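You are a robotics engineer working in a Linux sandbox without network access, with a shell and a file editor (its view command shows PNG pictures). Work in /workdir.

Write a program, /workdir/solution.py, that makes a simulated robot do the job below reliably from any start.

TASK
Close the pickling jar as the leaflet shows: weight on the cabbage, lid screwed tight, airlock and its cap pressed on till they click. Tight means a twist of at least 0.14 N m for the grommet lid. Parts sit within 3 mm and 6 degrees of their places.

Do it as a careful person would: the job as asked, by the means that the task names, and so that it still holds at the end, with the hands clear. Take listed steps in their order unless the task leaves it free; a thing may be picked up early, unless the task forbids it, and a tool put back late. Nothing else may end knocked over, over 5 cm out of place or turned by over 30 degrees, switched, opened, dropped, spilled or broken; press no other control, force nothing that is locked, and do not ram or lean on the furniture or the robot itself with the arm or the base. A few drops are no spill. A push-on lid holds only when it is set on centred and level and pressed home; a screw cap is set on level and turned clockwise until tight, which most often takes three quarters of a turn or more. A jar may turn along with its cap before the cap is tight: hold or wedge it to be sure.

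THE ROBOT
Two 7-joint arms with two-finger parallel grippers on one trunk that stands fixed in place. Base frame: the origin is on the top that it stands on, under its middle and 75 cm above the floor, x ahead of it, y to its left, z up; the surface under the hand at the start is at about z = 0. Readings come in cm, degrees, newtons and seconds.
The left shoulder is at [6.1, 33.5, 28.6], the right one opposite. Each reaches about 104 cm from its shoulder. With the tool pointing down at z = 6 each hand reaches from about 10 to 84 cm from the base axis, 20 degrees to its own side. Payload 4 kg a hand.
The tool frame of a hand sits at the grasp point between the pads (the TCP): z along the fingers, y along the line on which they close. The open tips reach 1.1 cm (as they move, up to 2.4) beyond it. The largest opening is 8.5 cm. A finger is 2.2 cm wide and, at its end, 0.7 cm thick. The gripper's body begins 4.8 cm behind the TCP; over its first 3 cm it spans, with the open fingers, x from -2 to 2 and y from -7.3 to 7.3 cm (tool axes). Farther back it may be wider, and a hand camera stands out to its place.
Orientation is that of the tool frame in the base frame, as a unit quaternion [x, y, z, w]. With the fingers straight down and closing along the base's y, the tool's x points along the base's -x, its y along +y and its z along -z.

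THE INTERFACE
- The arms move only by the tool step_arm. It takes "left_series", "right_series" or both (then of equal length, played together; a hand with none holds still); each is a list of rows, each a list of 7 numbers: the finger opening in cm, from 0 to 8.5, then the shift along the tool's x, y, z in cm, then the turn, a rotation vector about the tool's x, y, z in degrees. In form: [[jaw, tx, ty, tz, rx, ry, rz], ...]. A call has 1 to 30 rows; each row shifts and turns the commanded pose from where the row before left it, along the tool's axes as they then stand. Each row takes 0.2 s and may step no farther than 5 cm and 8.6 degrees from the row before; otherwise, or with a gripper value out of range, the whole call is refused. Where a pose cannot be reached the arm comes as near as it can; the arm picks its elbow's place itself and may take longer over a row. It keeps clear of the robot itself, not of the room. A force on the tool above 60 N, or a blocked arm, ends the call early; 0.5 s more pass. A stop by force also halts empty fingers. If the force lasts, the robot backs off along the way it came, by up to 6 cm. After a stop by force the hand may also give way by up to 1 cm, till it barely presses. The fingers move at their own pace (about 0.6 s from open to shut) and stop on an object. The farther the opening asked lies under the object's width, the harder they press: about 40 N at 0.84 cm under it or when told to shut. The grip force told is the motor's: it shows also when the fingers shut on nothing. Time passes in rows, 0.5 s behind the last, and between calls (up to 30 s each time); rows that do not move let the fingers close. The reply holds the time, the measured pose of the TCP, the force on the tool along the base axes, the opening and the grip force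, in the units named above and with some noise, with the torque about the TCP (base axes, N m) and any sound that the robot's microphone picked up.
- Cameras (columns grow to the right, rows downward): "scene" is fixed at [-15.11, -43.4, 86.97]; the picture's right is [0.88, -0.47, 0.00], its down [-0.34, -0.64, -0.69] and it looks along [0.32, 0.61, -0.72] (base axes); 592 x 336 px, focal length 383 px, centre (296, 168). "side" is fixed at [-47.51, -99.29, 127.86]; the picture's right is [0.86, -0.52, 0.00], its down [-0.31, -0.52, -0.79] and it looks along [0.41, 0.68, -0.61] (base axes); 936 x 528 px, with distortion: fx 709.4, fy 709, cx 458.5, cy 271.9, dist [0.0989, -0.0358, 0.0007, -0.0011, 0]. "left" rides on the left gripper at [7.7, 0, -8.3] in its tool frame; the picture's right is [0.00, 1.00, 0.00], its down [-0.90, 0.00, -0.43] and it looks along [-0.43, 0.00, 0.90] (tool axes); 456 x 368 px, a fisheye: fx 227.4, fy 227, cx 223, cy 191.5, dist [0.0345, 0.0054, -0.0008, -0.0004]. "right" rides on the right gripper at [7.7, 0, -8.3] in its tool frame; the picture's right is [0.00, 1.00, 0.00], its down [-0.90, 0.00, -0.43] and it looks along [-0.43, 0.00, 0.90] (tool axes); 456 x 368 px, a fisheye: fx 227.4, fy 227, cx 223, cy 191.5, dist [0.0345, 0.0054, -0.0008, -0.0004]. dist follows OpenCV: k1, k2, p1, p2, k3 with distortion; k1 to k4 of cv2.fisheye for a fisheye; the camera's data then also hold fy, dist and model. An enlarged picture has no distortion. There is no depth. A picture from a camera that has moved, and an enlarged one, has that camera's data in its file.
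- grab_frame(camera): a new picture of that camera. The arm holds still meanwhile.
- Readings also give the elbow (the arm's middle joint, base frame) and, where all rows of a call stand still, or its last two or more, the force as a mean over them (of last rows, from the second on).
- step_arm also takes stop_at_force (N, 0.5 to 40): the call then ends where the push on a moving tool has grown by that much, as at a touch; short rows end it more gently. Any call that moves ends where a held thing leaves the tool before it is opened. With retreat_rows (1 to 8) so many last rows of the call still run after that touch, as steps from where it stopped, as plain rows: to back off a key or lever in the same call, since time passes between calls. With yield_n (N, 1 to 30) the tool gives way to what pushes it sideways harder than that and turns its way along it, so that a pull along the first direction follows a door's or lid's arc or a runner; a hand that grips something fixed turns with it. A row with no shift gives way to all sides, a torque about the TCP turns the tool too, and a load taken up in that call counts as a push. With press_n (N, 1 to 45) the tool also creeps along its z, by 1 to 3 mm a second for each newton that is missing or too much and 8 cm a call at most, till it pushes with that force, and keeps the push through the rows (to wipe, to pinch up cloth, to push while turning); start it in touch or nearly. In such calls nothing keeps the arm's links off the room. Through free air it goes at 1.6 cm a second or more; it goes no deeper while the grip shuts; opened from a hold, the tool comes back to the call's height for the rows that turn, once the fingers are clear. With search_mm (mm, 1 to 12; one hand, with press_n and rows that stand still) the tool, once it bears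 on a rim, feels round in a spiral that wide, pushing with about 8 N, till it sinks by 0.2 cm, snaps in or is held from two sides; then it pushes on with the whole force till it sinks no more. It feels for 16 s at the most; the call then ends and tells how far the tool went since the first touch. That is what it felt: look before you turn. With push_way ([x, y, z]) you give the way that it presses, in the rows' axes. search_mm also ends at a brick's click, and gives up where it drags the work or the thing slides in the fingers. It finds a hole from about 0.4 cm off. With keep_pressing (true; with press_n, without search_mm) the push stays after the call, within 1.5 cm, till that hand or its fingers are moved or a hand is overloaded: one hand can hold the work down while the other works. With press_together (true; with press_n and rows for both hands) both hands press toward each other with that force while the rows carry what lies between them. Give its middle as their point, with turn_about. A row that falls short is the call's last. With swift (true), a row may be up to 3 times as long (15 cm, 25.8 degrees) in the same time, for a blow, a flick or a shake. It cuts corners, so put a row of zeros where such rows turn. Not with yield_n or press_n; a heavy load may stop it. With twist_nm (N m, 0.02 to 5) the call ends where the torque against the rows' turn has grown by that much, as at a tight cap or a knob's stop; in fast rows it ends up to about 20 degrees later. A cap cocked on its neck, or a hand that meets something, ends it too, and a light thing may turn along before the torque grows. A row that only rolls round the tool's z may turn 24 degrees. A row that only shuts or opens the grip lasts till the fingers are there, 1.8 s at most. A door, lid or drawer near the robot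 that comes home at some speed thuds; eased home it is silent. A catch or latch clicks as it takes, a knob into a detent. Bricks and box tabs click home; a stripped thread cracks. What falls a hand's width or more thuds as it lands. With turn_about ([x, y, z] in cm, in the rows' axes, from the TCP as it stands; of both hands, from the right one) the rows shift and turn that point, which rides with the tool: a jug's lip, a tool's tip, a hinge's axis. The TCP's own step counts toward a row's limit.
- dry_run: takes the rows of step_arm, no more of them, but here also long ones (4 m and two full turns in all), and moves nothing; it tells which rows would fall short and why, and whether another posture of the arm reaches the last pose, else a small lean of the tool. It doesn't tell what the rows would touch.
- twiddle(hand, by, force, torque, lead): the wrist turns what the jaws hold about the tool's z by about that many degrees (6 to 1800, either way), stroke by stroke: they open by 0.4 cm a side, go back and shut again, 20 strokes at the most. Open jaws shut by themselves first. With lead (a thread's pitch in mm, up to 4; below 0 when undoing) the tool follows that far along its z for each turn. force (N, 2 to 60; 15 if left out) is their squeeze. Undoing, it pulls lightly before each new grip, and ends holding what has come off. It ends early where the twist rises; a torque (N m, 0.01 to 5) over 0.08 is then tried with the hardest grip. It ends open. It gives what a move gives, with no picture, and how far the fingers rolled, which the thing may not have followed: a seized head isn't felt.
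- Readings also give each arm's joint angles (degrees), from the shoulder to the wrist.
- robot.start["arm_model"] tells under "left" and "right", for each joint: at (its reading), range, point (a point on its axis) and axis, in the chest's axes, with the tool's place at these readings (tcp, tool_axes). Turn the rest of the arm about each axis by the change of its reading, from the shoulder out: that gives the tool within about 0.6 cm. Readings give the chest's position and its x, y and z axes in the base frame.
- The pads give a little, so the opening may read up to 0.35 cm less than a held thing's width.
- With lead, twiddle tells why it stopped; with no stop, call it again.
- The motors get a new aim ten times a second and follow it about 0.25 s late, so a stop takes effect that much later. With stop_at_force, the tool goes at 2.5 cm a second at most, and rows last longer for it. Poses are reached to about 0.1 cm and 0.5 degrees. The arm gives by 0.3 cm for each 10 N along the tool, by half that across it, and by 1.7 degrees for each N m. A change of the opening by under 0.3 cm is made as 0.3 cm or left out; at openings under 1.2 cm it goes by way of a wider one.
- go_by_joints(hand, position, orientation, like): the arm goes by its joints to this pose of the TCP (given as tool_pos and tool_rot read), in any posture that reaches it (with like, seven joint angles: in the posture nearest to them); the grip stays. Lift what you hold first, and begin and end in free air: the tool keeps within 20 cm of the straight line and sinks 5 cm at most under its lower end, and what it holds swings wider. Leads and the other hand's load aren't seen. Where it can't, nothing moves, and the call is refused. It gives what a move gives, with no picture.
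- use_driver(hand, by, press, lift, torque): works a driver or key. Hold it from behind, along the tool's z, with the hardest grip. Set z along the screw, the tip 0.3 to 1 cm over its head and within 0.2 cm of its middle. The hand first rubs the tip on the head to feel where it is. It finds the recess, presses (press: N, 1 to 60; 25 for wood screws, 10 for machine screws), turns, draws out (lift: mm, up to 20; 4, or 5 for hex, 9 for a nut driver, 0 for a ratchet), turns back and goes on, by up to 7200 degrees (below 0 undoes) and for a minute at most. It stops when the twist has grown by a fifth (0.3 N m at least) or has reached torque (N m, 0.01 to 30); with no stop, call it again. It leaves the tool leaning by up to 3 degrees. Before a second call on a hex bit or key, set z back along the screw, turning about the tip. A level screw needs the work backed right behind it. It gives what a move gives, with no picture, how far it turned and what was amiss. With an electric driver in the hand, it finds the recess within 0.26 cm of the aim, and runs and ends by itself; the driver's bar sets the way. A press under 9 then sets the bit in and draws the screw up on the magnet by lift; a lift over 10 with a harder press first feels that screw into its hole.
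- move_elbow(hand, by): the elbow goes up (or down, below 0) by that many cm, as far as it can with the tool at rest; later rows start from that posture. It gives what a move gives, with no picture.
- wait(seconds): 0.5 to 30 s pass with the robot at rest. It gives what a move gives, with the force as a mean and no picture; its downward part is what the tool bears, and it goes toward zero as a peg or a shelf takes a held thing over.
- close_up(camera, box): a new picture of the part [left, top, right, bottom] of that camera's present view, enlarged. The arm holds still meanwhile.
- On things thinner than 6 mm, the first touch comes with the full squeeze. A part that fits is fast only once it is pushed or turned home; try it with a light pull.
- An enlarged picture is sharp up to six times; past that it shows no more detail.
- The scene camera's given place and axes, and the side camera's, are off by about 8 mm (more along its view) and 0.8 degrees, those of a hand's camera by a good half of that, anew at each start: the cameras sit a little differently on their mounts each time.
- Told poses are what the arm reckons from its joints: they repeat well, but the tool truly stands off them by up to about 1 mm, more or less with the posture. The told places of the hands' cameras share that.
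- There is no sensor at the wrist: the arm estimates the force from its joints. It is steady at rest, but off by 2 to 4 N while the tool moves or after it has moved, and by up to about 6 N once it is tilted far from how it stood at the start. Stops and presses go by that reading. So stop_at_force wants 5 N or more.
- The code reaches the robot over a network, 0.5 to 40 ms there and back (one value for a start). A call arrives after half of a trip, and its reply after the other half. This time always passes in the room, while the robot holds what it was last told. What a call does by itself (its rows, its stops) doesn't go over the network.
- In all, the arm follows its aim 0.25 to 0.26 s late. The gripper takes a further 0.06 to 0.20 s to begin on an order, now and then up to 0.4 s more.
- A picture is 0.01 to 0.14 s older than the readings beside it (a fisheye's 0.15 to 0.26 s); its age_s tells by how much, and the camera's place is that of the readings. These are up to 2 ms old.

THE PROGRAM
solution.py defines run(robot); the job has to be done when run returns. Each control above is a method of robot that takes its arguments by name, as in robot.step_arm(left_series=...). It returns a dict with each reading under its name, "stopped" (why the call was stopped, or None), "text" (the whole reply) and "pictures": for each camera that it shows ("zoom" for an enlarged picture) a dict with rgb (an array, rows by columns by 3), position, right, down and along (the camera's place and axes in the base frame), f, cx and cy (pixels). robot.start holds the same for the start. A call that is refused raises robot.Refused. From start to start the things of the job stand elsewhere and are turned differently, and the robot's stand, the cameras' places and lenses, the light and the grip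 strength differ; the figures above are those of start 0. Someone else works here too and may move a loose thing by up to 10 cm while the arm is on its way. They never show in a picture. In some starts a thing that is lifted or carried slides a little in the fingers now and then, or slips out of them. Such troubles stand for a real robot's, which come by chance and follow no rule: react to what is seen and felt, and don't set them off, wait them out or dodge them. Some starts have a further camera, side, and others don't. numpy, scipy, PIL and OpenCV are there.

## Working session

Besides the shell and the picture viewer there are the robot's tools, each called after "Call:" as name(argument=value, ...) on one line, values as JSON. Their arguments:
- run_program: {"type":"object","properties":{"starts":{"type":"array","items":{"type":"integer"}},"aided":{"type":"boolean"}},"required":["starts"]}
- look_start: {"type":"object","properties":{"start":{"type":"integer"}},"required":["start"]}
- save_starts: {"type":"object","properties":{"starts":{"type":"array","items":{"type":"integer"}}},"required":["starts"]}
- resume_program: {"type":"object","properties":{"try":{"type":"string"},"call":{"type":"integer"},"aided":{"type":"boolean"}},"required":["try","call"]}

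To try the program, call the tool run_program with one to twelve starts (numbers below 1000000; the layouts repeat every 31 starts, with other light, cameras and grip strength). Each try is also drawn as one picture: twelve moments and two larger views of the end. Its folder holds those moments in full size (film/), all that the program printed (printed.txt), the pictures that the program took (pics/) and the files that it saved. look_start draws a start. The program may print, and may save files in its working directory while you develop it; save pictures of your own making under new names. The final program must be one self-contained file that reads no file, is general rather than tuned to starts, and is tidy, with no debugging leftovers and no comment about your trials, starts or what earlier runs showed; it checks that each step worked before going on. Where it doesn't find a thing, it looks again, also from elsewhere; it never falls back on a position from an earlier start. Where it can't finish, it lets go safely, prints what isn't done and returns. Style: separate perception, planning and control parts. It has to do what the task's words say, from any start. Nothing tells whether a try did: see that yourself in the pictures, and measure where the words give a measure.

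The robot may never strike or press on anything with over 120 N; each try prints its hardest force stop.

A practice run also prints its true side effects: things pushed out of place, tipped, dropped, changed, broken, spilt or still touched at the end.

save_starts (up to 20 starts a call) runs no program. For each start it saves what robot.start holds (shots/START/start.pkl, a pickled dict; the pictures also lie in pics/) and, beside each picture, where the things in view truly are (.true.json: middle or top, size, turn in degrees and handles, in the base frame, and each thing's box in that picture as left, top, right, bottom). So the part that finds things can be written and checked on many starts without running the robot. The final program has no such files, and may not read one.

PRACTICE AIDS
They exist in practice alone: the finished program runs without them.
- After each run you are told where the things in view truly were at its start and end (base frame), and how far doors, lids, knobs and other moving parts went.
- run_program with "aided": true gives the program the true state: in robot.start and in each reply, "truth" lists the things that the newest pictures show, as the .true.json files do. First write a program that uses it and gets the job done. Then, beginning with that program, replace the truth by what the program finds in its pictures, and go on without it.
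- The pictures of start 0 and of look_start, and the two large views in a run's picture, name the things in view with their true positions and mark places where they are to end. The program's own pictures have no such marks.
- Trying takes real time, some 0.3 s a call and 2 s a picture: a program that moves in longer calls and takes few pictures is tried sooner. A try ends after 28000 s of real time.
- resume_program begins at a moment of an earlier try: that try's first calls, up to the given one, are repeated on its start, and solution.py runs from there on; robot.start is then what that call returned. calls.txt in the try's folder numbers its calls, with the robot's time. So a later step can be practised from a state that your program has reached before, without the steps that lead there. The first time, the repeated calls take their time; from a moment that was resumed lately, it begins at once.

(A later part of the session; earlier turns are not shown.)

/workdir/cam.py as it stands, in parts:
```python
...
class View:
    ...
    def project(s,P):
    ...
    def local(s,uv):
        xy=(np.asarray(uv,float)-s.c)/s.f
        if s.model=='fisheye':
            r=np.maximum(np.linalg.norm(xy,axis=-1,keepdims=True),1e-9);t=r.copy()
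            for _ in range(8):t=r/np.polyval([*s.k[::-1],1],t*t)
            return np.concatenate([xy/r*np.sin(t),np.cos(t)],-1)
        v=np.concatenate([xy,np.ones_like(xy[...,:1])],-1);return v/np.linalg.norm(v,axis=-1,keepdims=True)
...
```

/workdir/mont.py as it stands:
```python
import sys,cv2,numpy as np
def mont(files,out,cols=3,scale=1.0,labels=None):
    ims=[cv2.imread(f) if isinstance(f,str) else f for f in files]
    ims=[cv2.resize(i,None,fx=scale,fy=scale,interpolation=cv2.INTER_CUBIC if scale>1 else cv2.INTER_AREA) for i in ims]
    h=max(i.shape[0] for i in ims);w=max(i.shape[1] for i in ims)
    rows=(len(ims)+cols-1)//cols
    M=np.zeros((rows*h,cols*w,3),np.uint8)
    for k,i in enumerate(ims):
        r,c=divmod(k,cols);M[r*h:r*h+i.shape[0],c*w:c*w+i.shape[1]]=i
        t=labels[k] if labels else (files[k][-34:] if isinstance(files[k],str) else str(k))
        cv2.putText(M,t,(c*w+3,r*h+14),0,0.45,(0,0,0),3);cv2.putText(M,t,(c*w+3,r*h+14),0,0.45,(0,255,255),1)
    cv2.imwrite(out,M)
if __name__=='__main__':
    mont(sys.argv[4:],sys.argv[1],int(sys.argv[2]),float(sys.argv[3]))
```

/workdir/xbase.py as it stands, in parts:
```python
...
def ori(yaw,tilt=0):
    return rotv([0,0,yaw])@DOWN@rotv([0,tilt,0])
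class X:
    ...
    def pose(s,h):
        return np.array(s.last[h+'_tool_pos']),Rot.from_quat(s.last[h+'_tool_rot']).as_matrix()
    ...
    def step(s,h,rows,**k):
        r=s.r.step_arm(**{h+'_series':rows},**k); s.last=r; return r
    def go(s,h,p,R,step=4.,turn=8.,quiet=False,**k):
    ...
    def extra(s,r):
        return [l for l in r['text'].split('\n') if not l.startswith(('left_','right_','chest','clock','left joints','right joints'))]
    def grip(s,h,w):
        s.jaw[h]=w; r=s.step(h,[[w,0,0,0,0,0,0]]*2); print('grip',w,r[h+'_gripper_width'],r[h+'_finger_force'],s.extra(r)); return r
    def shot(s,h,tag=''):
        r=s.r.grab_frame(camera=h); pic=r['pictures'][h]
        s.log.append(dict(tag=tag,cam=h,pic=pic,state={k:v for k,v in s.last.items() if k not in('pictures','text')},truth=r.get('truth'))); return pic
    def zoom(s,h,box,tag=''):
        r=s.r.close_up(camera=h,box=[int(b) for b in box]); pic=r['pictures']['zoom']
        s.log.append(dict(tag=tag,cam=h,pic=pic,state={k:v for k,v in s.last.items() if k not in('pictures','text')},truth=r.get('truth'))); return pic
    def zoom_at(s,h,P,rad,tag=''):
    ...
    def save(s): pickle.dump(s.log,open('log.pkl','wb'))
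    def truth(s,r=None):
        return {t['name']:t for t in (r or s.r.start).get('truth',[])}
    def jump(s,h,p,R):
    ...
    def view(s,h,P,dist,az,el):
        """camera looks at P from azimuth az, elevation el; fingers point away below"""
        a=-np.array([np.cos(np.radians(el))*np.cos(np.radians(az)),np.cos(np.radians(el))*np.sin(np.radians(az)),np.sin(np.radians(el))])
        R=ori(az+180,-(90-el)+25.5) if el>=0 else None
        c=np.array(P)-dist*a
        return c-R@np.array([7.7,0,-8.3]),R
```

```bash
cd /workdir; cat >> cam.py <<'E'
def matches(V):
    sift=cv2.SIFT_create(contrastThreshold=0.01,enable_precise_upscale=True);F=[]
    for v in V:
        g=cv2.cvtColor(v.rgb,cv2.COLOR_RGB2GRAY);m=np.full(g.shape,255,np.uint8)
        if v.model=='fisheye':
            m[215:,:165]=0;m[215:,285:]=0;m[320:]=0
            yy,xx=np.mgrid[:g.shape[0],:g.shape[1]];m[np.hypot(xx-v.c[0],yy-v.c[1])>225]=0
        k,d=sift.detectAndCompute(g,m);F.append((v.local(np.array([a.pt for a in k])),d))
    I=[];J=[];A=[];B=[]
    bf=cv2.BFMatcher()
    for i in range(len(V)):
        for j in range(i):
            for m,n in bf.knnMatch(F[i][1],F[j][1],k=2):
                if m.distance<.75*n.distance:I.append(i);J.append(j);A.append(F[i][0][m.queryIdx]);B.append(F[j][0][m.trainIdx])
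    return map(np.array,(I,J,A,B))
def calibrate2(pics,verbose=True,st=.05,sr=.08,show=False):
    V=[View(p) for p in pics];I,J,A,B=matches(V);n=len(V)
    R0=np.array([v.R0 for v in V]);p0=np.array([v.p0 for v in V])
    def res(x):
        y=x[:6]+x[6:].reshape(n,6)
        R=R0@Rot.from_rotvec(np.radians(y[:,3:])).as_matrix();p=p0+np.einsum('nij,nj->ni',R0,y[:,:3])
        a=np.einsum('nij,nj->ni',R[I],A);b=np.einsum('nij,nj->ni',R[J],B);t=p[I]-p[J]
        na=np.cross(t,a);nb=np.cross(t,b)
        return (na*b).sum(1)/np.sqrt((na**2).sum(1)+(nb**2).sum(1))*227
    sig=np.r_[[.4]*3,[.5]*3,np.tile([st]*3+[sr]*3,n)]
    x=np.zeros(6+6*n)
    for sc in(3,1.5,.7,.4,.3,.3):
        w=1/np.sqrt(1+(res(x)/sc)**2)/.4
        r=least_squares(lambda x:np.r_[res(x)*w,x/sig],x,max_nfev=2);x=r.x
    e=res(x);cov=np.linalg.inv(r.jac.T@r.jac)
    if verbose:print(len(e),(abs(e)<.6).sum(),np.median(abs(e)).round(3),x[:6].round(3),np.sqrt(np.diag(cov))[:6].round(3))
    if show:print(x[6:].reshape(n,6))
    return x[:6]
E
python3 - <<'E'
import pickle,numpy as np,cam
from cam import *
np.set_printoptions(precision=3,suppress=True,linewidth=160)
L=pickle.load(open('runs/004_start0/log.pkl','rb'))
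for pix in (0,0.5):
  cam.PIX=pix
  for h in('right','left'):
    P=[e['pic'] for e in L if e['tag']=='cal' and e['cam']==h]
    calibrate2(P,show=pix>0);calibrate2(P[:5]);calibrate2(P[1:])
  L3=pickle.load(open('runs/003_start0/log.pkl','rb'))
  calibrate2([e['pic'] for e in L3 if 'dist' in e['pic']],show=pix>0)
E
```

```text
2660 1980 0.229 [-0.087  0.218  0.528 -0.164 -0.141  0.347] [0.023 0.076 0.173 0.041 0.068 0.125]
1973 1401 0.293 [-0.095 -0.011  0.794 -0.338 -0.045  0.12 ] [0.024 0.073 0.174 0.042 0.097 0.219]
1737 1196 0.308 [-0.09  -0.033  0.745 -0.379 -0.088  0.274] [0.025 0.071 0.171 0.043 0.071 0.129]
2259 1547 0.267 [ 0.068  0.162 -0.192 -0.327 -0.334 -0.22 ] [0.03  0.061 0.204 0.04  0.075 0.14 ]
1578 1097 0.269 [ 0.06   0.14  -0.129 -0.326 -0.334 -0.211] [0.034 0.08  0.273 0.043 0.101 0.228]
1445 996 0.264 [ 0.082  0.136 -0.086 -0.328 -0.355 -0.176] [0.034 0.065 0.226 0.044 0.079 0.148]
1545 1039 0.232 [-0.155  0.357  0.435  0.067 -0.017  0.241] [0.044 0.115 0.258 0.05  0.127 0.253]
2664 1996 0.226 [-0.099  0.239  0.486 -0.031 -0.249  0.333] [0.023 0.076 0.173 0.041 0.068 0.125]
[[-0.022  0.022  0.022 -0.014 -0.039  0.016]
 [ 0.035  0.033  0.002  0.065 -0.036  0.038]
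 [-0.012 -0.012 -0.008 -0.027 -0.006  0.034]
 [ 0.028  0.003 -0.025  0.046 -0.067 -0.05 ]
 [-0.022 -0.029  0.015 -0.089  0.036  0.04 ]
 [-0.009 -0.013  0.002  0.019  0.104 -0.07 ]]
1975 1403 0.283 [-0.11  -0.01   0.792 -0.208 -0.142  0.096] [0.024 0.072 0.174 0.041 0.097 0.219]
1737 1214 0.298 [-0.101  0.002  0.699 -0.226 -0.198  0.26 ] [0.025 0.072 0.171 0.043 0.071 0.129]
2254 1550 0.267 [ 0.048  0.141 -0.174 -0.23  -0.421 -0.257] [0.03  0.061 0.204 0.04  0.075 0.14 ]
[[-0.021 -0.003 -0.003  0.021 -0.02  -0.001]
 [-0.001 -0.008  0.04   0.041  0.002 -0.027]
 [ 0.004  0.005  0.007 -0.047 -0.043  0.004]
 [ 0.007  0.001 -0.009  0.002  0.031 -0.005]
 [-0.008  0.013 -0.034  0.006 -0.014  0.039]
 [ 0.02  -0.005 -0.004 -0.029  0.032 -0.016]]
1575 1094 0.267 [ 0.035  0.123 -0.117 -0.232 -0.401 -0.297] [0.034 0.08  0.273 0.043 0.102 0.229]
1442 993 0.261 [ 0.054  0.115 -0.082 -0.235 -0.427 -0.219] [0.034 0.064 0.226 0.044 0.08  0.148]
1548 1035 0.235 [-0.165  0.33   0.443  0.15  -0.119  0.214] [0.044 0.115 0.257 0.05  0.126 0.252]
[[-0.025  0.009  0.068 -0.031  0.033 -0.075]
 [ 0.024 -0.027 -0.013  0.016 -0.017 -0.056]
 [ 0.001 -0.04  -0.044  0.014 -0.077  0.164]
 [-0.017  0.043  0.019  0.002  0.048 -0.054]
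 [ 0.006  0.045 -0.063 -0.021 -0.015  0.036]
 [ 0.009 -0.025  0.039  0.024  0.025 -0.01 ]]
```

```bash
cd /workdir; cat > e1.py <<'E'
def run(robot):
    x=X(robot); T=x.truth()
    C={k.split()[-1]:np.array(v['centre']) for k,v in T.items()}
    x.go('left',[35,45,40],ori(0))
    h='right'
    x.jump(h,[34,-12,24],ori(180-10,0))
    x.shot(h,'f')
    x.zoom(h,[0,190,178,368],'fl');x.zoom(h,[278,190,456,368],'fr')
    x.grip(h,3.5);x.shot(h,'f')
    x.grip(h,0);x.shot(h,'f');x.zoom(h,[130,170,320,360],'fc')
    x.grip(h,8.5)
    cup=np.array([12.6,16.4,2.8])
    for az,el,d in [(-85,55,26),(95,45,24),(0,75,22)]:
        p,R=x.view(h,cup,d,az,el); print(p)
        if x.jump(h,p+[0,0,12],R):
            x.go(h,p,R); x.zoom_at(h,cup,5.5,'cup'); x.go(h,p+[0,0,12],R,quiet=True)
    x.jump(h,[30,-15,35],ori(0))
    # look at the right hand with the left camera
    x.jump(h,[32,-8,34],ori(0))
    Rl=ori(-90,-64.5)
    x.jump('left',np.array([32,28,46])-Rl@np.array([7.7,0,-8.3]),Rl)
    x.zoom_at('left',[32,-8,46],18,'hand')
    x.jump(h,[32,-8,34],ori(-90))
    x.zoom_at('left',[32,-8,46],18,'hand')
    x.grip(h,2.0)
    x.zoom_at('left',[32,-8,42],11,'hand')
    x.save()
E
cat kin.py xbase.py e1.py > solution.py
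```

```text
(no output)
```

Call:
run_program(starts=[0], aided=true)

```text
start 0: the program ran to its end; ended at 58 s after 27 calls; force stops 0; side effects: none; picture: runs/005_start0/film.png
truly, at the start (base frame, cm): pickling jar middle [22.0, 2.0, 7.8], turned -90.0 degrees; pickle weight middle [35.1, 20.9, 2.9], turned 92.0 degrees; float bell middle [12.7, 4.8, 3.7], turned -115.0 degrees; grommet lid middle [23.8, 18.2, 2.9], turned -10.0 degrees; airlock cup middle [12.6, 16.4, 2.8], turned -85.0 degrees; vent cap middle [22.2, -21.1, 2.1], turned 43.0 degrees; nutcracker lever middle [40.8, 60.0, 19.6], turned to -95.0 degrees (shut -95.0, open 0.0); pickling leaflet middle [50.5, 3.0, 13.3], turned -90.0 degrees; pickling board middle [25.5, 3.0, 2.1], turned -90.0 degrees; masa ball middle [50.1, 29.9, 3.3]; pastry dough middle [57.1, 44.0, 3.3]; pastry board middle [57.0, 40.0, 0.8], turned 180.0 degrees; masa ball middle [59.1, 28.9, 3.3]; butter churn crank middle [72.0, 63.1, 23.7], turned to -0.0 degrees (shut 0.0, open 360.0); scrap cup middle [55.0, 59.5, 3.0], turned 180.0 degrees; bean jug middle [47.0, -27.1, 4.3], turned -90.0 degrees
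truly, at the end (base frame, cm): pickling jar middle [22.0, 2.0, 7.8], turned -90.0 degrees; pickle weight middle [35.1, 20.9, 2.9], turned 92.0 degrees; float bell middle [12.7, 4.8, 3.7], turned -115.0 degrees; grommet lid middle [23.8, 18.2, 2.9], turned -10.0 degrees; airlock cup middle [12.6, 16.4, 2.8], turned -85.0 degrees; vent cap middle [22.2, -21.1, 2.1], turned 43.0 degrees; pickling leaflet middle [50.5, 3.0, 13.3], turned -90.0 degrees; pickling board middle [25.5, 3.0, 2.1], turned -90.0 degrees; bean jug middle [47.0, -27.1, 4.3], turned -90.0 degrees
truly, parts that move: nutcracker lever turns from -95 (shut) to 0 (open) degrees: -95 at the start, -95 to -95 on the way, -95 at the end; butter churn crank turns from 0 (shut) to 360 (open) degrees: -0 at the start, -0 to -0 on the way, -0 at the end; cherry stoner plunger slides from 0 (shut) to 34 (open) mm: -0 at the start, -0 to -0 on the way, -0 at the end
go left [35. 45. 40.] err [-0.07  0.06  0.01] [ 0.   -0.23  0.11] None [12.7, -1.4, 35.0, 90.6, 0.7, 90.4, -157.6] F [-0.5, -0.2, -0.2] []
jump right [ 34 -12  24] err [-0.01 -0.05  0.  ] [ 0.33 -0.14 -0.02] dq [ 1.6  -0.26  2.5   0.23 -0.8  -0.08  1.23] [ 37.  10.  -0. 108.   0.  61. -47.] dt 9.8 None []
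grip 3.5 3.52 0.3 []
grip 0 0.0 28.8 []
grip 8.5 8.51 0.0 []
[13.12 10.47 17.18]
jump right [13.12 10.47 29.18] err [ 0.    0.04 -0.03] [ 0.07  0.08 -0.21] dq [-1.65  0.11 -2.   -0.1   0.67  0.09 -0.17] [  79.   13.   -0.   96.   -3.   63. -163.] dt 6.5 None []
go right [13.12 10.47 17.18] err [-0.07 -0.08 -0.01] [-0.12 -0.33  0.29] None [76.8, 20.8, -2.3, 109.4, -3.1, 40.6, -162.0] F [-0.7, -0.4, -0.4] []
[11.99 23.32 14.52]
NO IK right [11.99 23.32 26.52]
[12.24 16.4  14.49]
jump right [12.24 16.4  26.49] err [ 0.04 -0.03  0.04] [0.1  0.17 0.12] dq [-0.31 -0.13 -0.2   0.09  0.24 -0.13 -0.11] [ 89.  27.  -0.  79.  11.  73. -92.] dt 4.3 None []
go right [12.24 16.4  14.49] err [-0.05 -0.01 -0.07] [-0.09 -0.17 -0.24] None [89.2, 34.6, 0.1, 91.1, 12.6, 54.9, -96.2] F [0.1, 0.0, 1.8] []
jump right [ 30 -15  35] err [-0.05 -0.02 -0.04] [-0.23  0.   -0.11] dq [-0.5  -0.15  0.    0.24 -0.2  -0.19  0.53] [ 37.  -1.  -0. 100.  -0.  81. 143.] dt 12.5 None []
jump right [32 -8 34] err [-0.07  0.03 -0.04] [0.   0.11 0.  ] dq [-3.5   0.11 -3.8  -0.02  0.4   0.01 -0.27] [ 44.   7.  -0.  93.  -0.  80. 136.] dt 1.3 None []
jump left [32.   17.19 49.38] err [ 0.03 -0.01  0.  ] [-0.09  0.04 -0.14] dq [ 9.77 -0.33  9.3   0.11  0.3  -0.45 -0.58] [-25.  -2.  -0. 107. -58. 105. -65.] dt 5.4 None []
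jump right [32 -8 34] err [-0.05 -0.01 -0.02] [-0.08 -0.24 -0.16] dq [ 1.3   0.01  1.4  -0.02  0.1   0.11  0.23] [44.  7. -0. 93.  0. 80. 46.] dt 5.2 None []
grip 2.0 2.0 0.0 []
```

```bash
cd /workdir; python3 - <<'E'
import pickle
from mont import mont
L=pickle.load(open('runs/005_start0/log.pkl','rb'))
Z=L
mont([e['pic']['rgb'][...,::-1] for e in Z],'v/a.png',4,1,[e['tag'] for e in Z])
E
```

```text
(no output)
```

View /workdir/v/a.png

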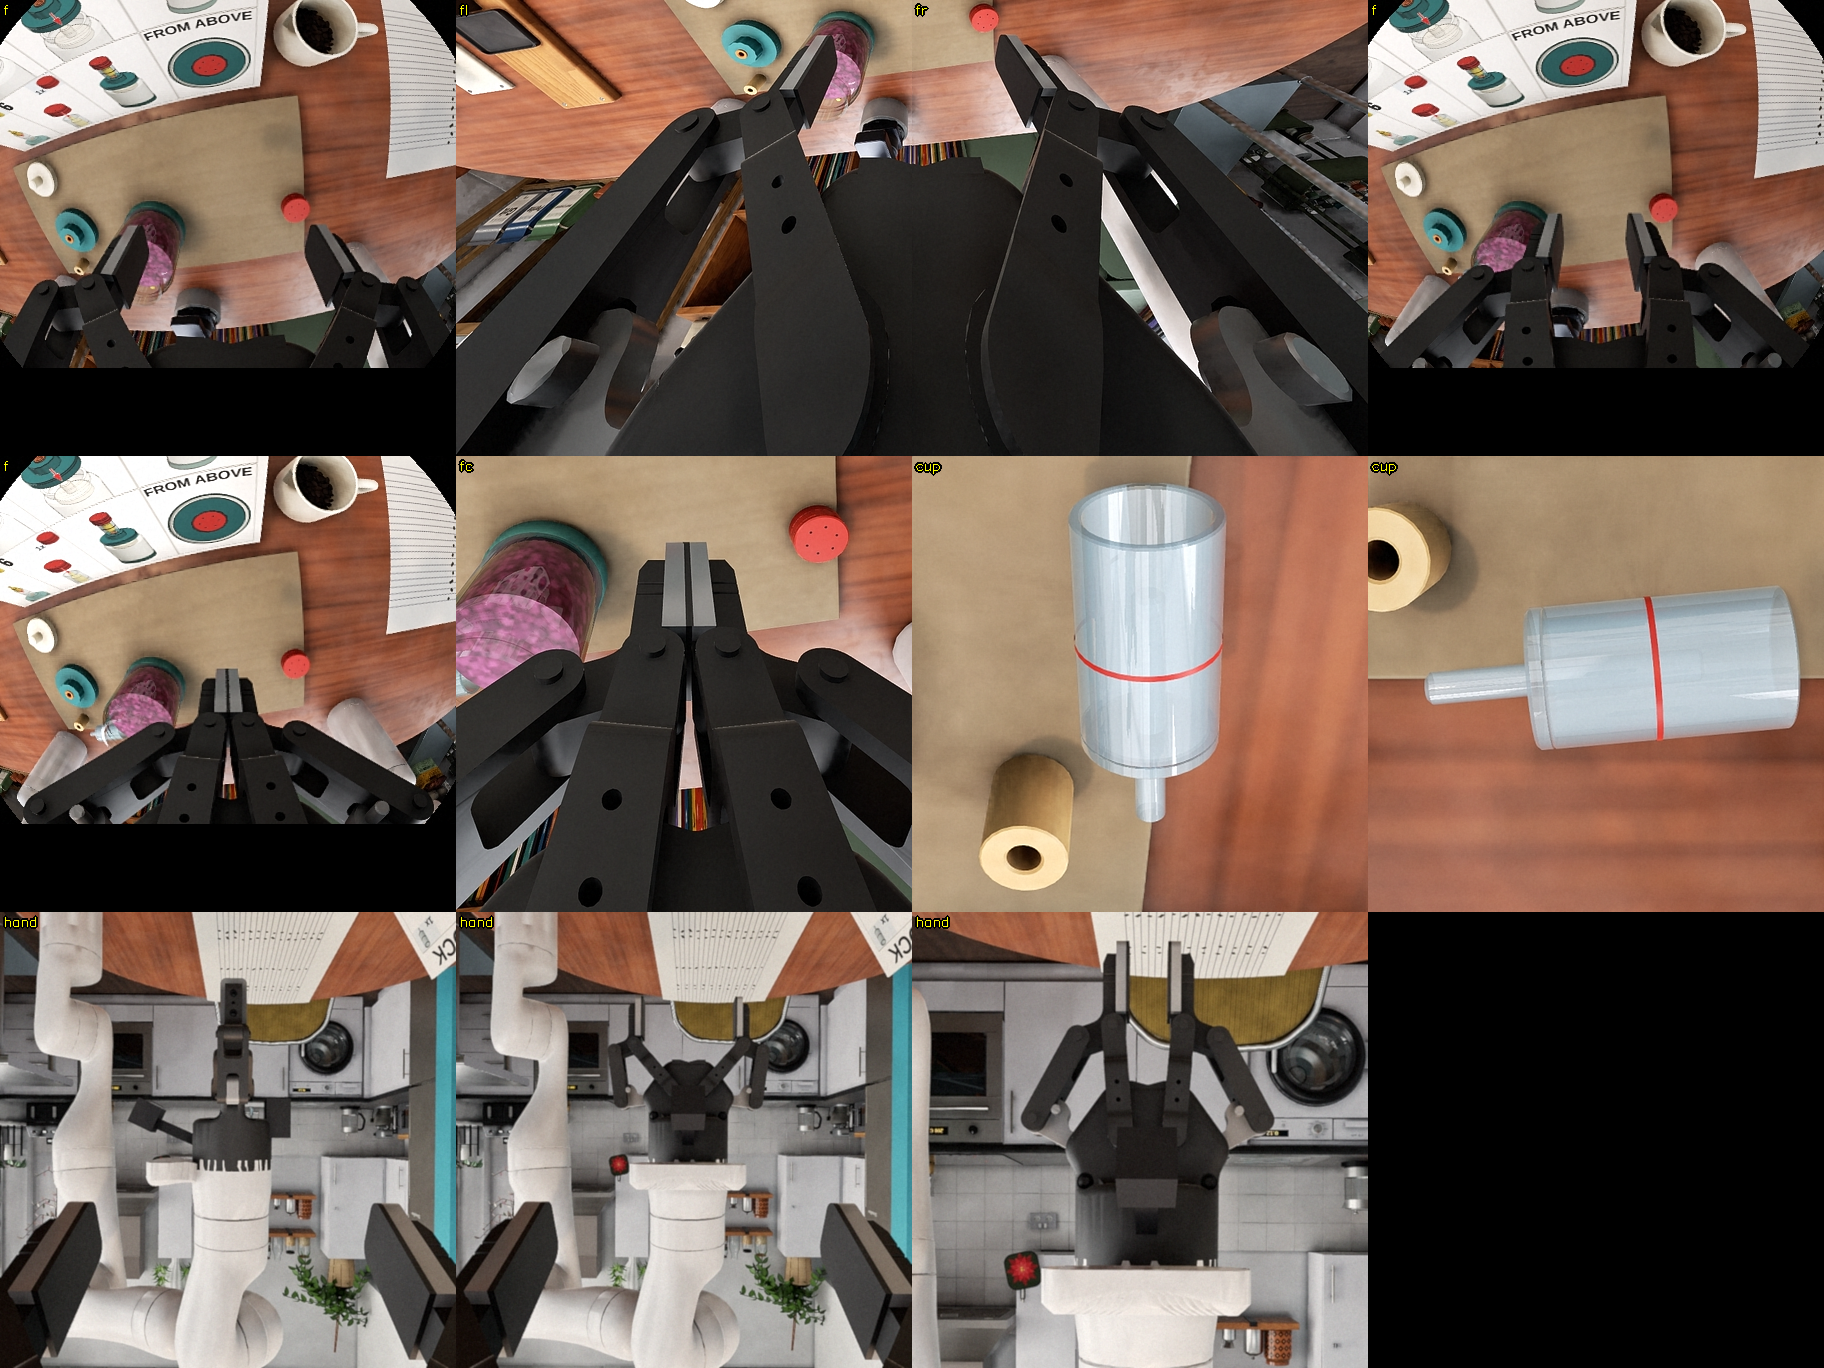

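```bash
cd /workdir; cat > grid.py <<'E'
import numpy as np,cv2
def ortho(v,o,ex,ey,xr,yr,ppc=20,step=1,grid=True):
    xs=np.arange(xr[0],xr[1],1/ppc);ys=np.arange(yr[1],yr[0],-1/ppc)
    P=np.array(o)+xs[None,:,None]*np.array(ex)+ys[:,None,None]*np.array(ey)
    uv=v.project(P).astype(np.float32)
    im=cv2.remap(v.rgb[...,::-1],uv[...,0],uv[...,1],cv2.INTER_CUBIC)
    if grid:
        g=im.copy()
        for x in np.arange(np.ceil(xr[0]),xr[1],step):
            u=int(round((x-xr[0])*ppc));cv2.line(g,(u,0),(u,im.shape[0]),(0,255,0) if x%5==0 else (255,255,0),1)
        for y in np.arange(np.ceil(yr[0]),yr[1],step):
            u=int(round((yr[1]-y)*ppc));cv2.line(g,(0,u),(im.shape[1],u),(0,255,0) if y%5==0 else (255,255,0),1)
        im=cv2.addWeighted(im,.7,g,.3,0)
        st=1 if ppc>=40 else 2
        for x in range(int(np.ceil(xr[0]/st))*st,int(xr[1])+1,st):cv2.putText(im,str(x),(int((x-xr[0])*ppc)-4,im.shape[0]-4),0,.4,(0,0,255),1)
        for y in range(int(np.ceil(yr[0]/st))*st,int(yr[1])+1,st):cv2.putText(im,str(y),(2,int((yr[1]-y)*ppc)+4),0,.4,(0,0,255),1)
    return im
E
python3 - <<'E'
import pickle,numpy as np
from cam import *
from grid import *
from mont import mont
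L=[e for e in pickle.load(open('runs/005_start0/log.pkl','rb')) if e['tag']=='hand']
fix=np.array([.05,.14,-.15,-.23,-.42,-.25])
ims=[]
for e,ex,yr in zip(L,([-1,0,0],[1,0,0],[1,0,0]),((-3,30),(-3,30),(-3,16))):
    v=View(e['pic'],fix);im=ortho(v,e['state']['right_tool_pos'],ex,[0,0,1],(-11,11),yr,26);ims.append(im)
mont(ims,'v/a.png',3,1)
E
```

```text
(no output)
```

View /workdir/v/a.png

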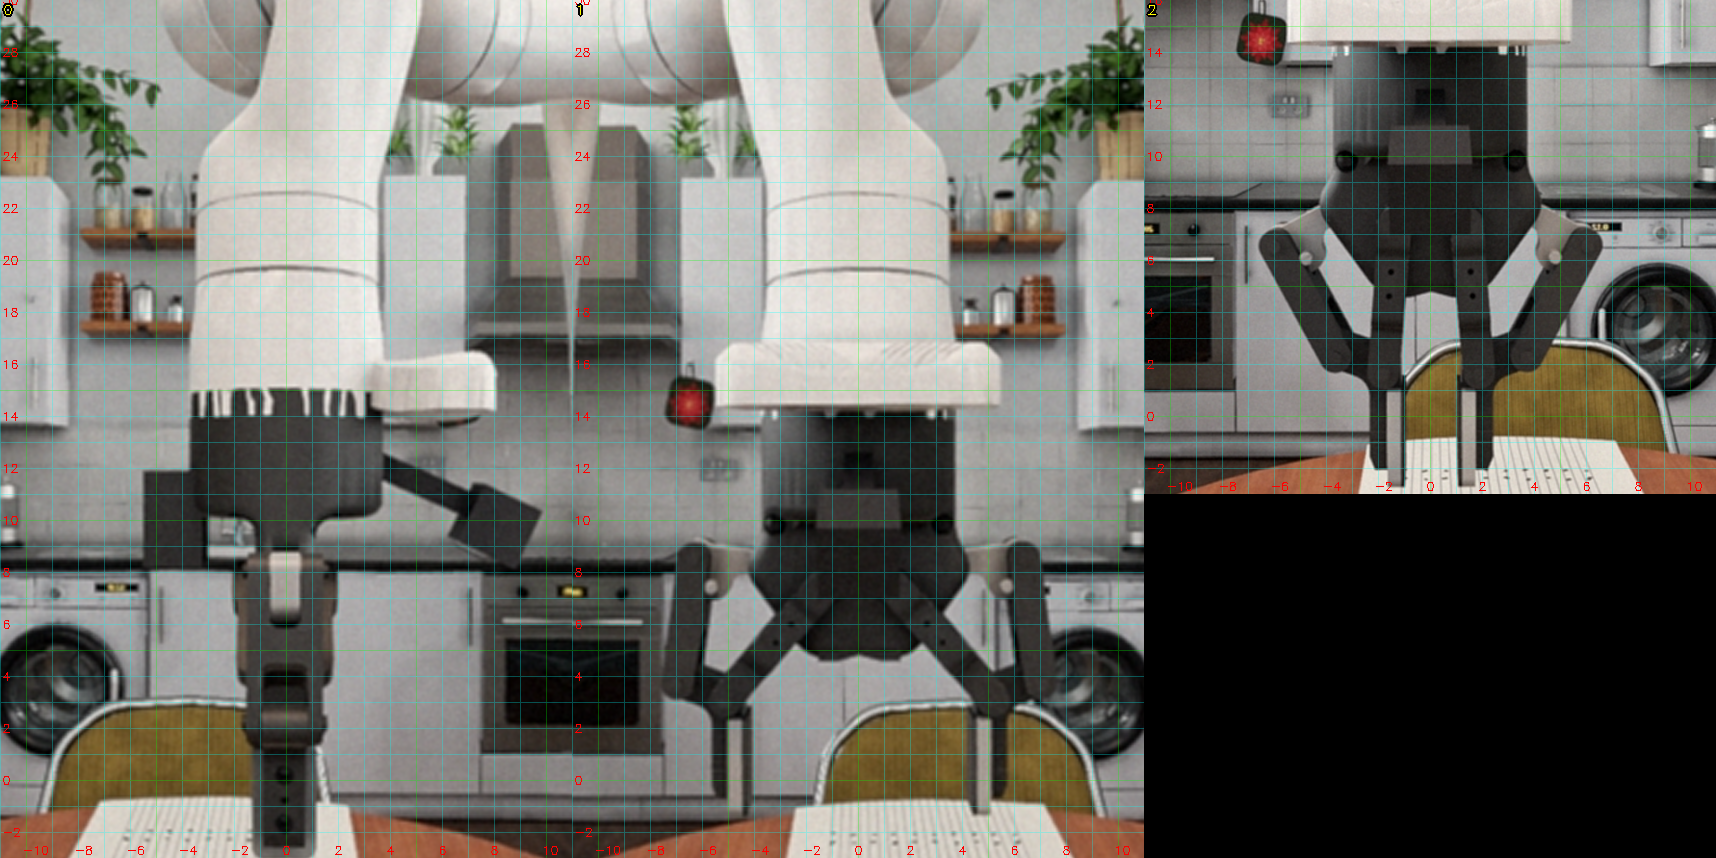

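```bash
cd /workdir
cat > ov.py <<'E'
import pickle,numpy as np,cv2
from cam import *
from mont import mont
def frame(a):
    a=np.array(a,float);a/=np.linalg.norm(a);u=np.cross(a,[0,0,1] if abs(a[2])<.9 else [1,0,0]);u/=np.linalg.norm(u);return u,np.cross(a,u),a
def circle(o,a,r,z,n=120):
    u,v,a=frame(a);t=np.linspace(0,2*np.pi,n)[:,None];return np.array(o)+a*z+r*(np.cos(t)*u+np.sin(t)*v)
def fitc(v,o,a,circs,free,it=8,R=5):
    """fit circles' r,z by the nearest strong edge"""
    im=cv2.GaussianBlur(v.rgb.astype(np.float32),(0,0),1)
def draw(v,o,a,circs,s=2):
    im=cv2.resize(v.rgb[...,::-1],None,fx=s,fy=s,interpolation=cv2.INTER_CUBIC)
    for r,z in circs:
        for p in (v.project(circle(o,a,r,z,int(30+r*20)))+.5)*s-.5: cv2.circle(im,(int(round(p[0]*16)),int(round(p[1]*16))),14,(0,255,0),-1,cv2.LINE_AA,4)
    return im
if __name__=='__main__':
    fix=np.array([-.13,.45,.28,.14,-.2,.35])
    L=[e for r in('004','005') for e in pickle.load(open(f'runs/{r}_start0/log.pkl','rb'))]
    y=np.radians(-85);ca=np.array([np.cos(y),np.sin(y),-.01])
    M={'jar':([22,2,1.1],[0,0,1],[(5.1,0),(5.1,1.3),(4.5,9.),(4.0,13.4),(3.6,13.4)]),
    'lid':([23.8,18.2,1.1],[0,0,1],[(4.45,0),(4.4,1.6),(2.2,1.6),(2.2,3.4),(.9,3.6),(.4,3.4)]),
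    'weight':([35.1,20.9,1.1],[0,0,1],[(3.3,0),(3.3,1.2),(.9,1.4),(.9,3.45)]),
    'cap':([22.2,-21.1,1.1],[0,0,1],[(2.1,0),(2.15,1.9),(1.2,2.)]),
    'bell':([12.7,4.8,1.1],[0,0,1],[(1.05,0),(1.05,3.2),(.4,3.4),(.4,5.1)]),
    'cup':(np.array([12.6,16.4,2.8])-4.4*ca,ca,[(.4,0),(.4,2.6),(1.75,2.6),(1.75,5.6),(1.75,8.8),(1.55,8.8)])}
    ims=[draw(View(e['pic'],fix),*M[e['tag']],s=1.4) for e in L if e['tag'] in M]
    mont(ims,'v/a.png',3,1)
E
python3 ov.py
```

```text
(no output)
```

View /workdir/v/a.png

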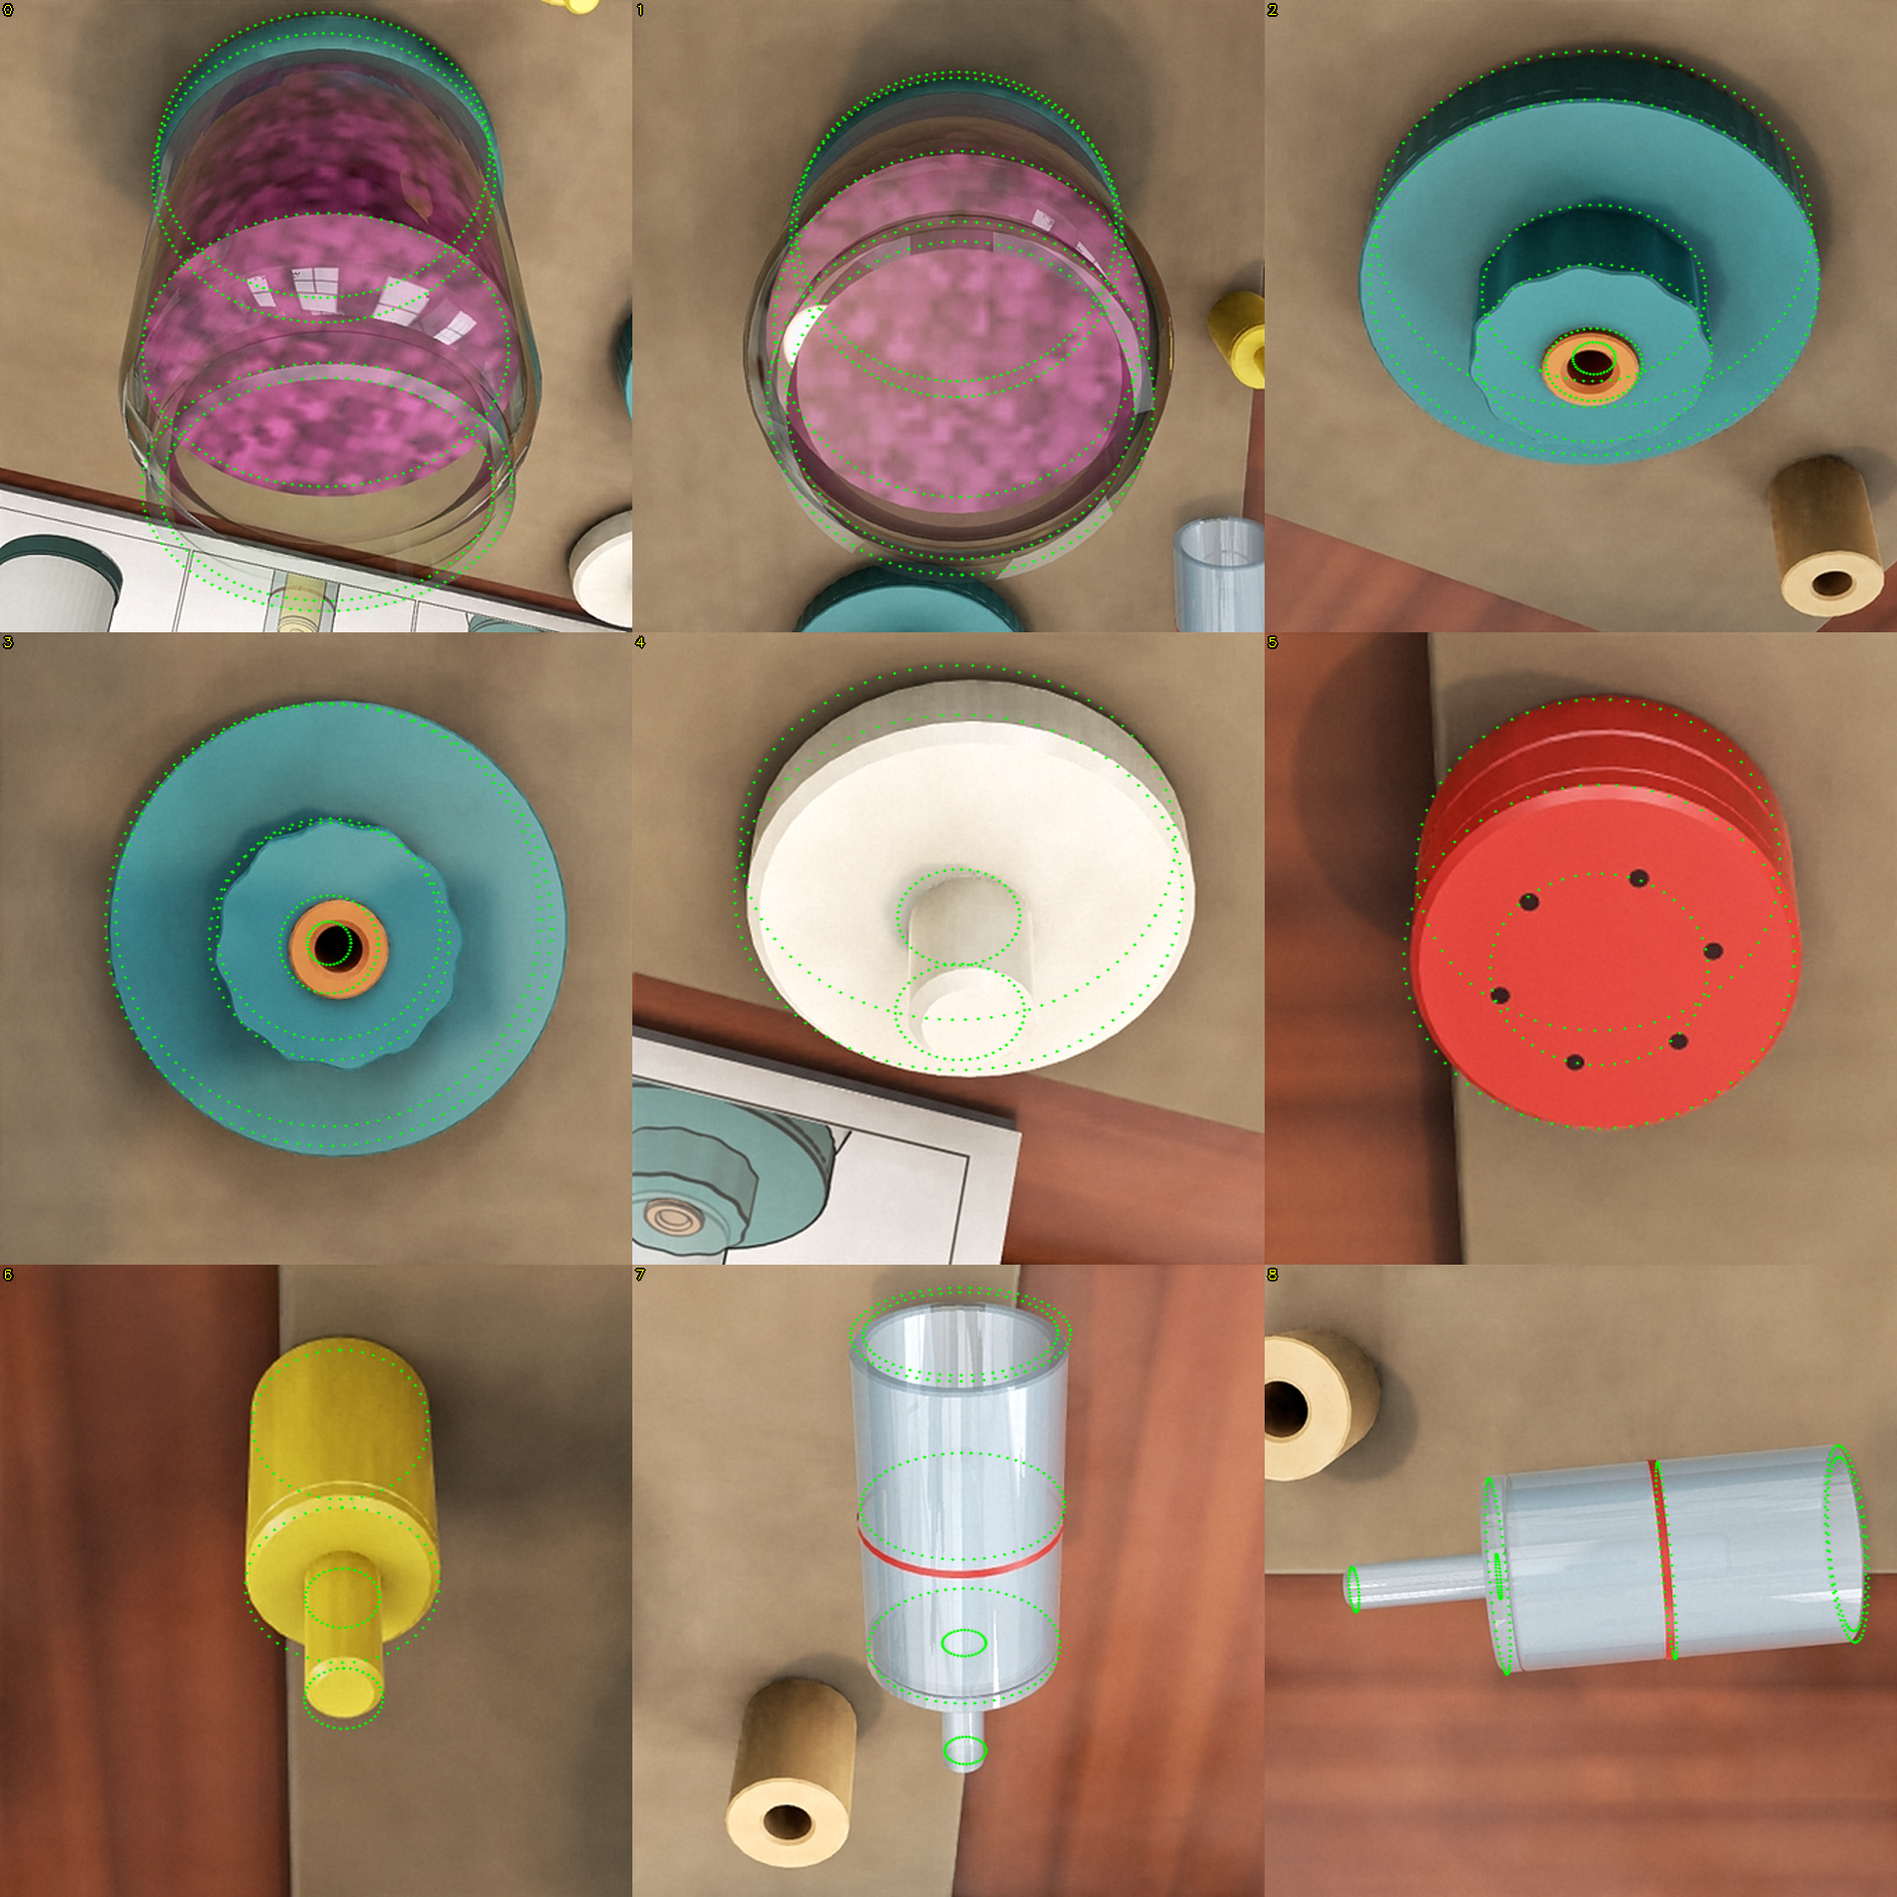

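```bash
cd /workdir
cat >> xbase.py <<'E'
    def tip(s,w): return 1.1+np.sqrt(5.715**2-(w/2-.55)**2)-4.356
    def tr(s,*names):
        r=s.r.grab_frame(camera='side'); T=s.truth(r)
        for n,t in T.items():
            if n.split()[-1] in names and 'scrap' not in n: print('   TRUTH',n,t['centre'],t.get('yaw'),t.get('tilt'))
        return {k.split()[-1]:v for k,v in T.items() if 'scrap' not in k}
    def rep(s,h,tag,r=None):
        r=r or s.last; p,R=s.pose(h)
        print(tag,'t',r['clock'],p,'yaw %.1f'%np.degrees(np.arctan2(-R[1,0],-R[0,0])),'F',r[h+'_wrist_force'],'T',r[h+'_torque'],'w',r[h+'_gripper_width'],r[h+'_finger_force'],'j7',r[h+'_joint angles'][6],'|',r['stopped'],s.extra(r))
E
cat > e1.py <<'E'
def run(robot):
    x=X(robot); T=x.tr()
    C={k:np.array(v['centre']) for k,v in T.items()}
    x.go('right',[35,-30,40],ori(0))
    h='left'; J=C['jar']
    R=ori(60)
    x.jump(h,[*C['weight'][:2],22],R); x.grip(h,4)
    x.go(h,[*C['weight'][:2],5.35],R); x.grip(h,1.0)
    x.go(h,[*C['weight'][:2],22],R); x.shot(h,'weight held')
    x.go(h,[*J[:2],20],R); x.shot(h,'weight over')
    x.go(h,[*J[:2],15.2],R); x.tr('weight')
    x.step(h,[[1,0,0,.1,0,0,0]]*15,stop_at_force=5); x.rep(h,'down'); x.tr('weight')
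    x.grip(h,3.0); x.go(h,[*J[:2],24],R); x.tr('weight','jar'); x.shot(h,'weight in')
    R=ori(170)
    x.jump(h,[*C['lid'][:2],22],R); x.grip(h,6.5)
    x.go(h,[*C['lid'][:2],5.15],R); x.grip(h,3.4)
    x.go(h,[*C['lid'][:2],22],R); x.shot(h,'lid held')
    x.go(h,[*J[:2],21],R); x.shot(h,'lid over')
    x.go(h,[*J[:2],19],R); x.tr('lid')
    x.step(h,[[3.4,0,0,.1,0,0,0]]*25,stop_at_force=6); x.rep(h,'down'); x.tr('lid')
    for i in range(10):
        x.step(h,[[3.4,0,0,0,0,0,6]]*5,press_n=10,twist_nm=.4); x.rep(h,'turn'); x.tr('lid','jar')
        if x.last['stopped']: break
    x.save()
E
cat kin.py xbase.py e1.py > solution.py
```

```text
(no output)
```

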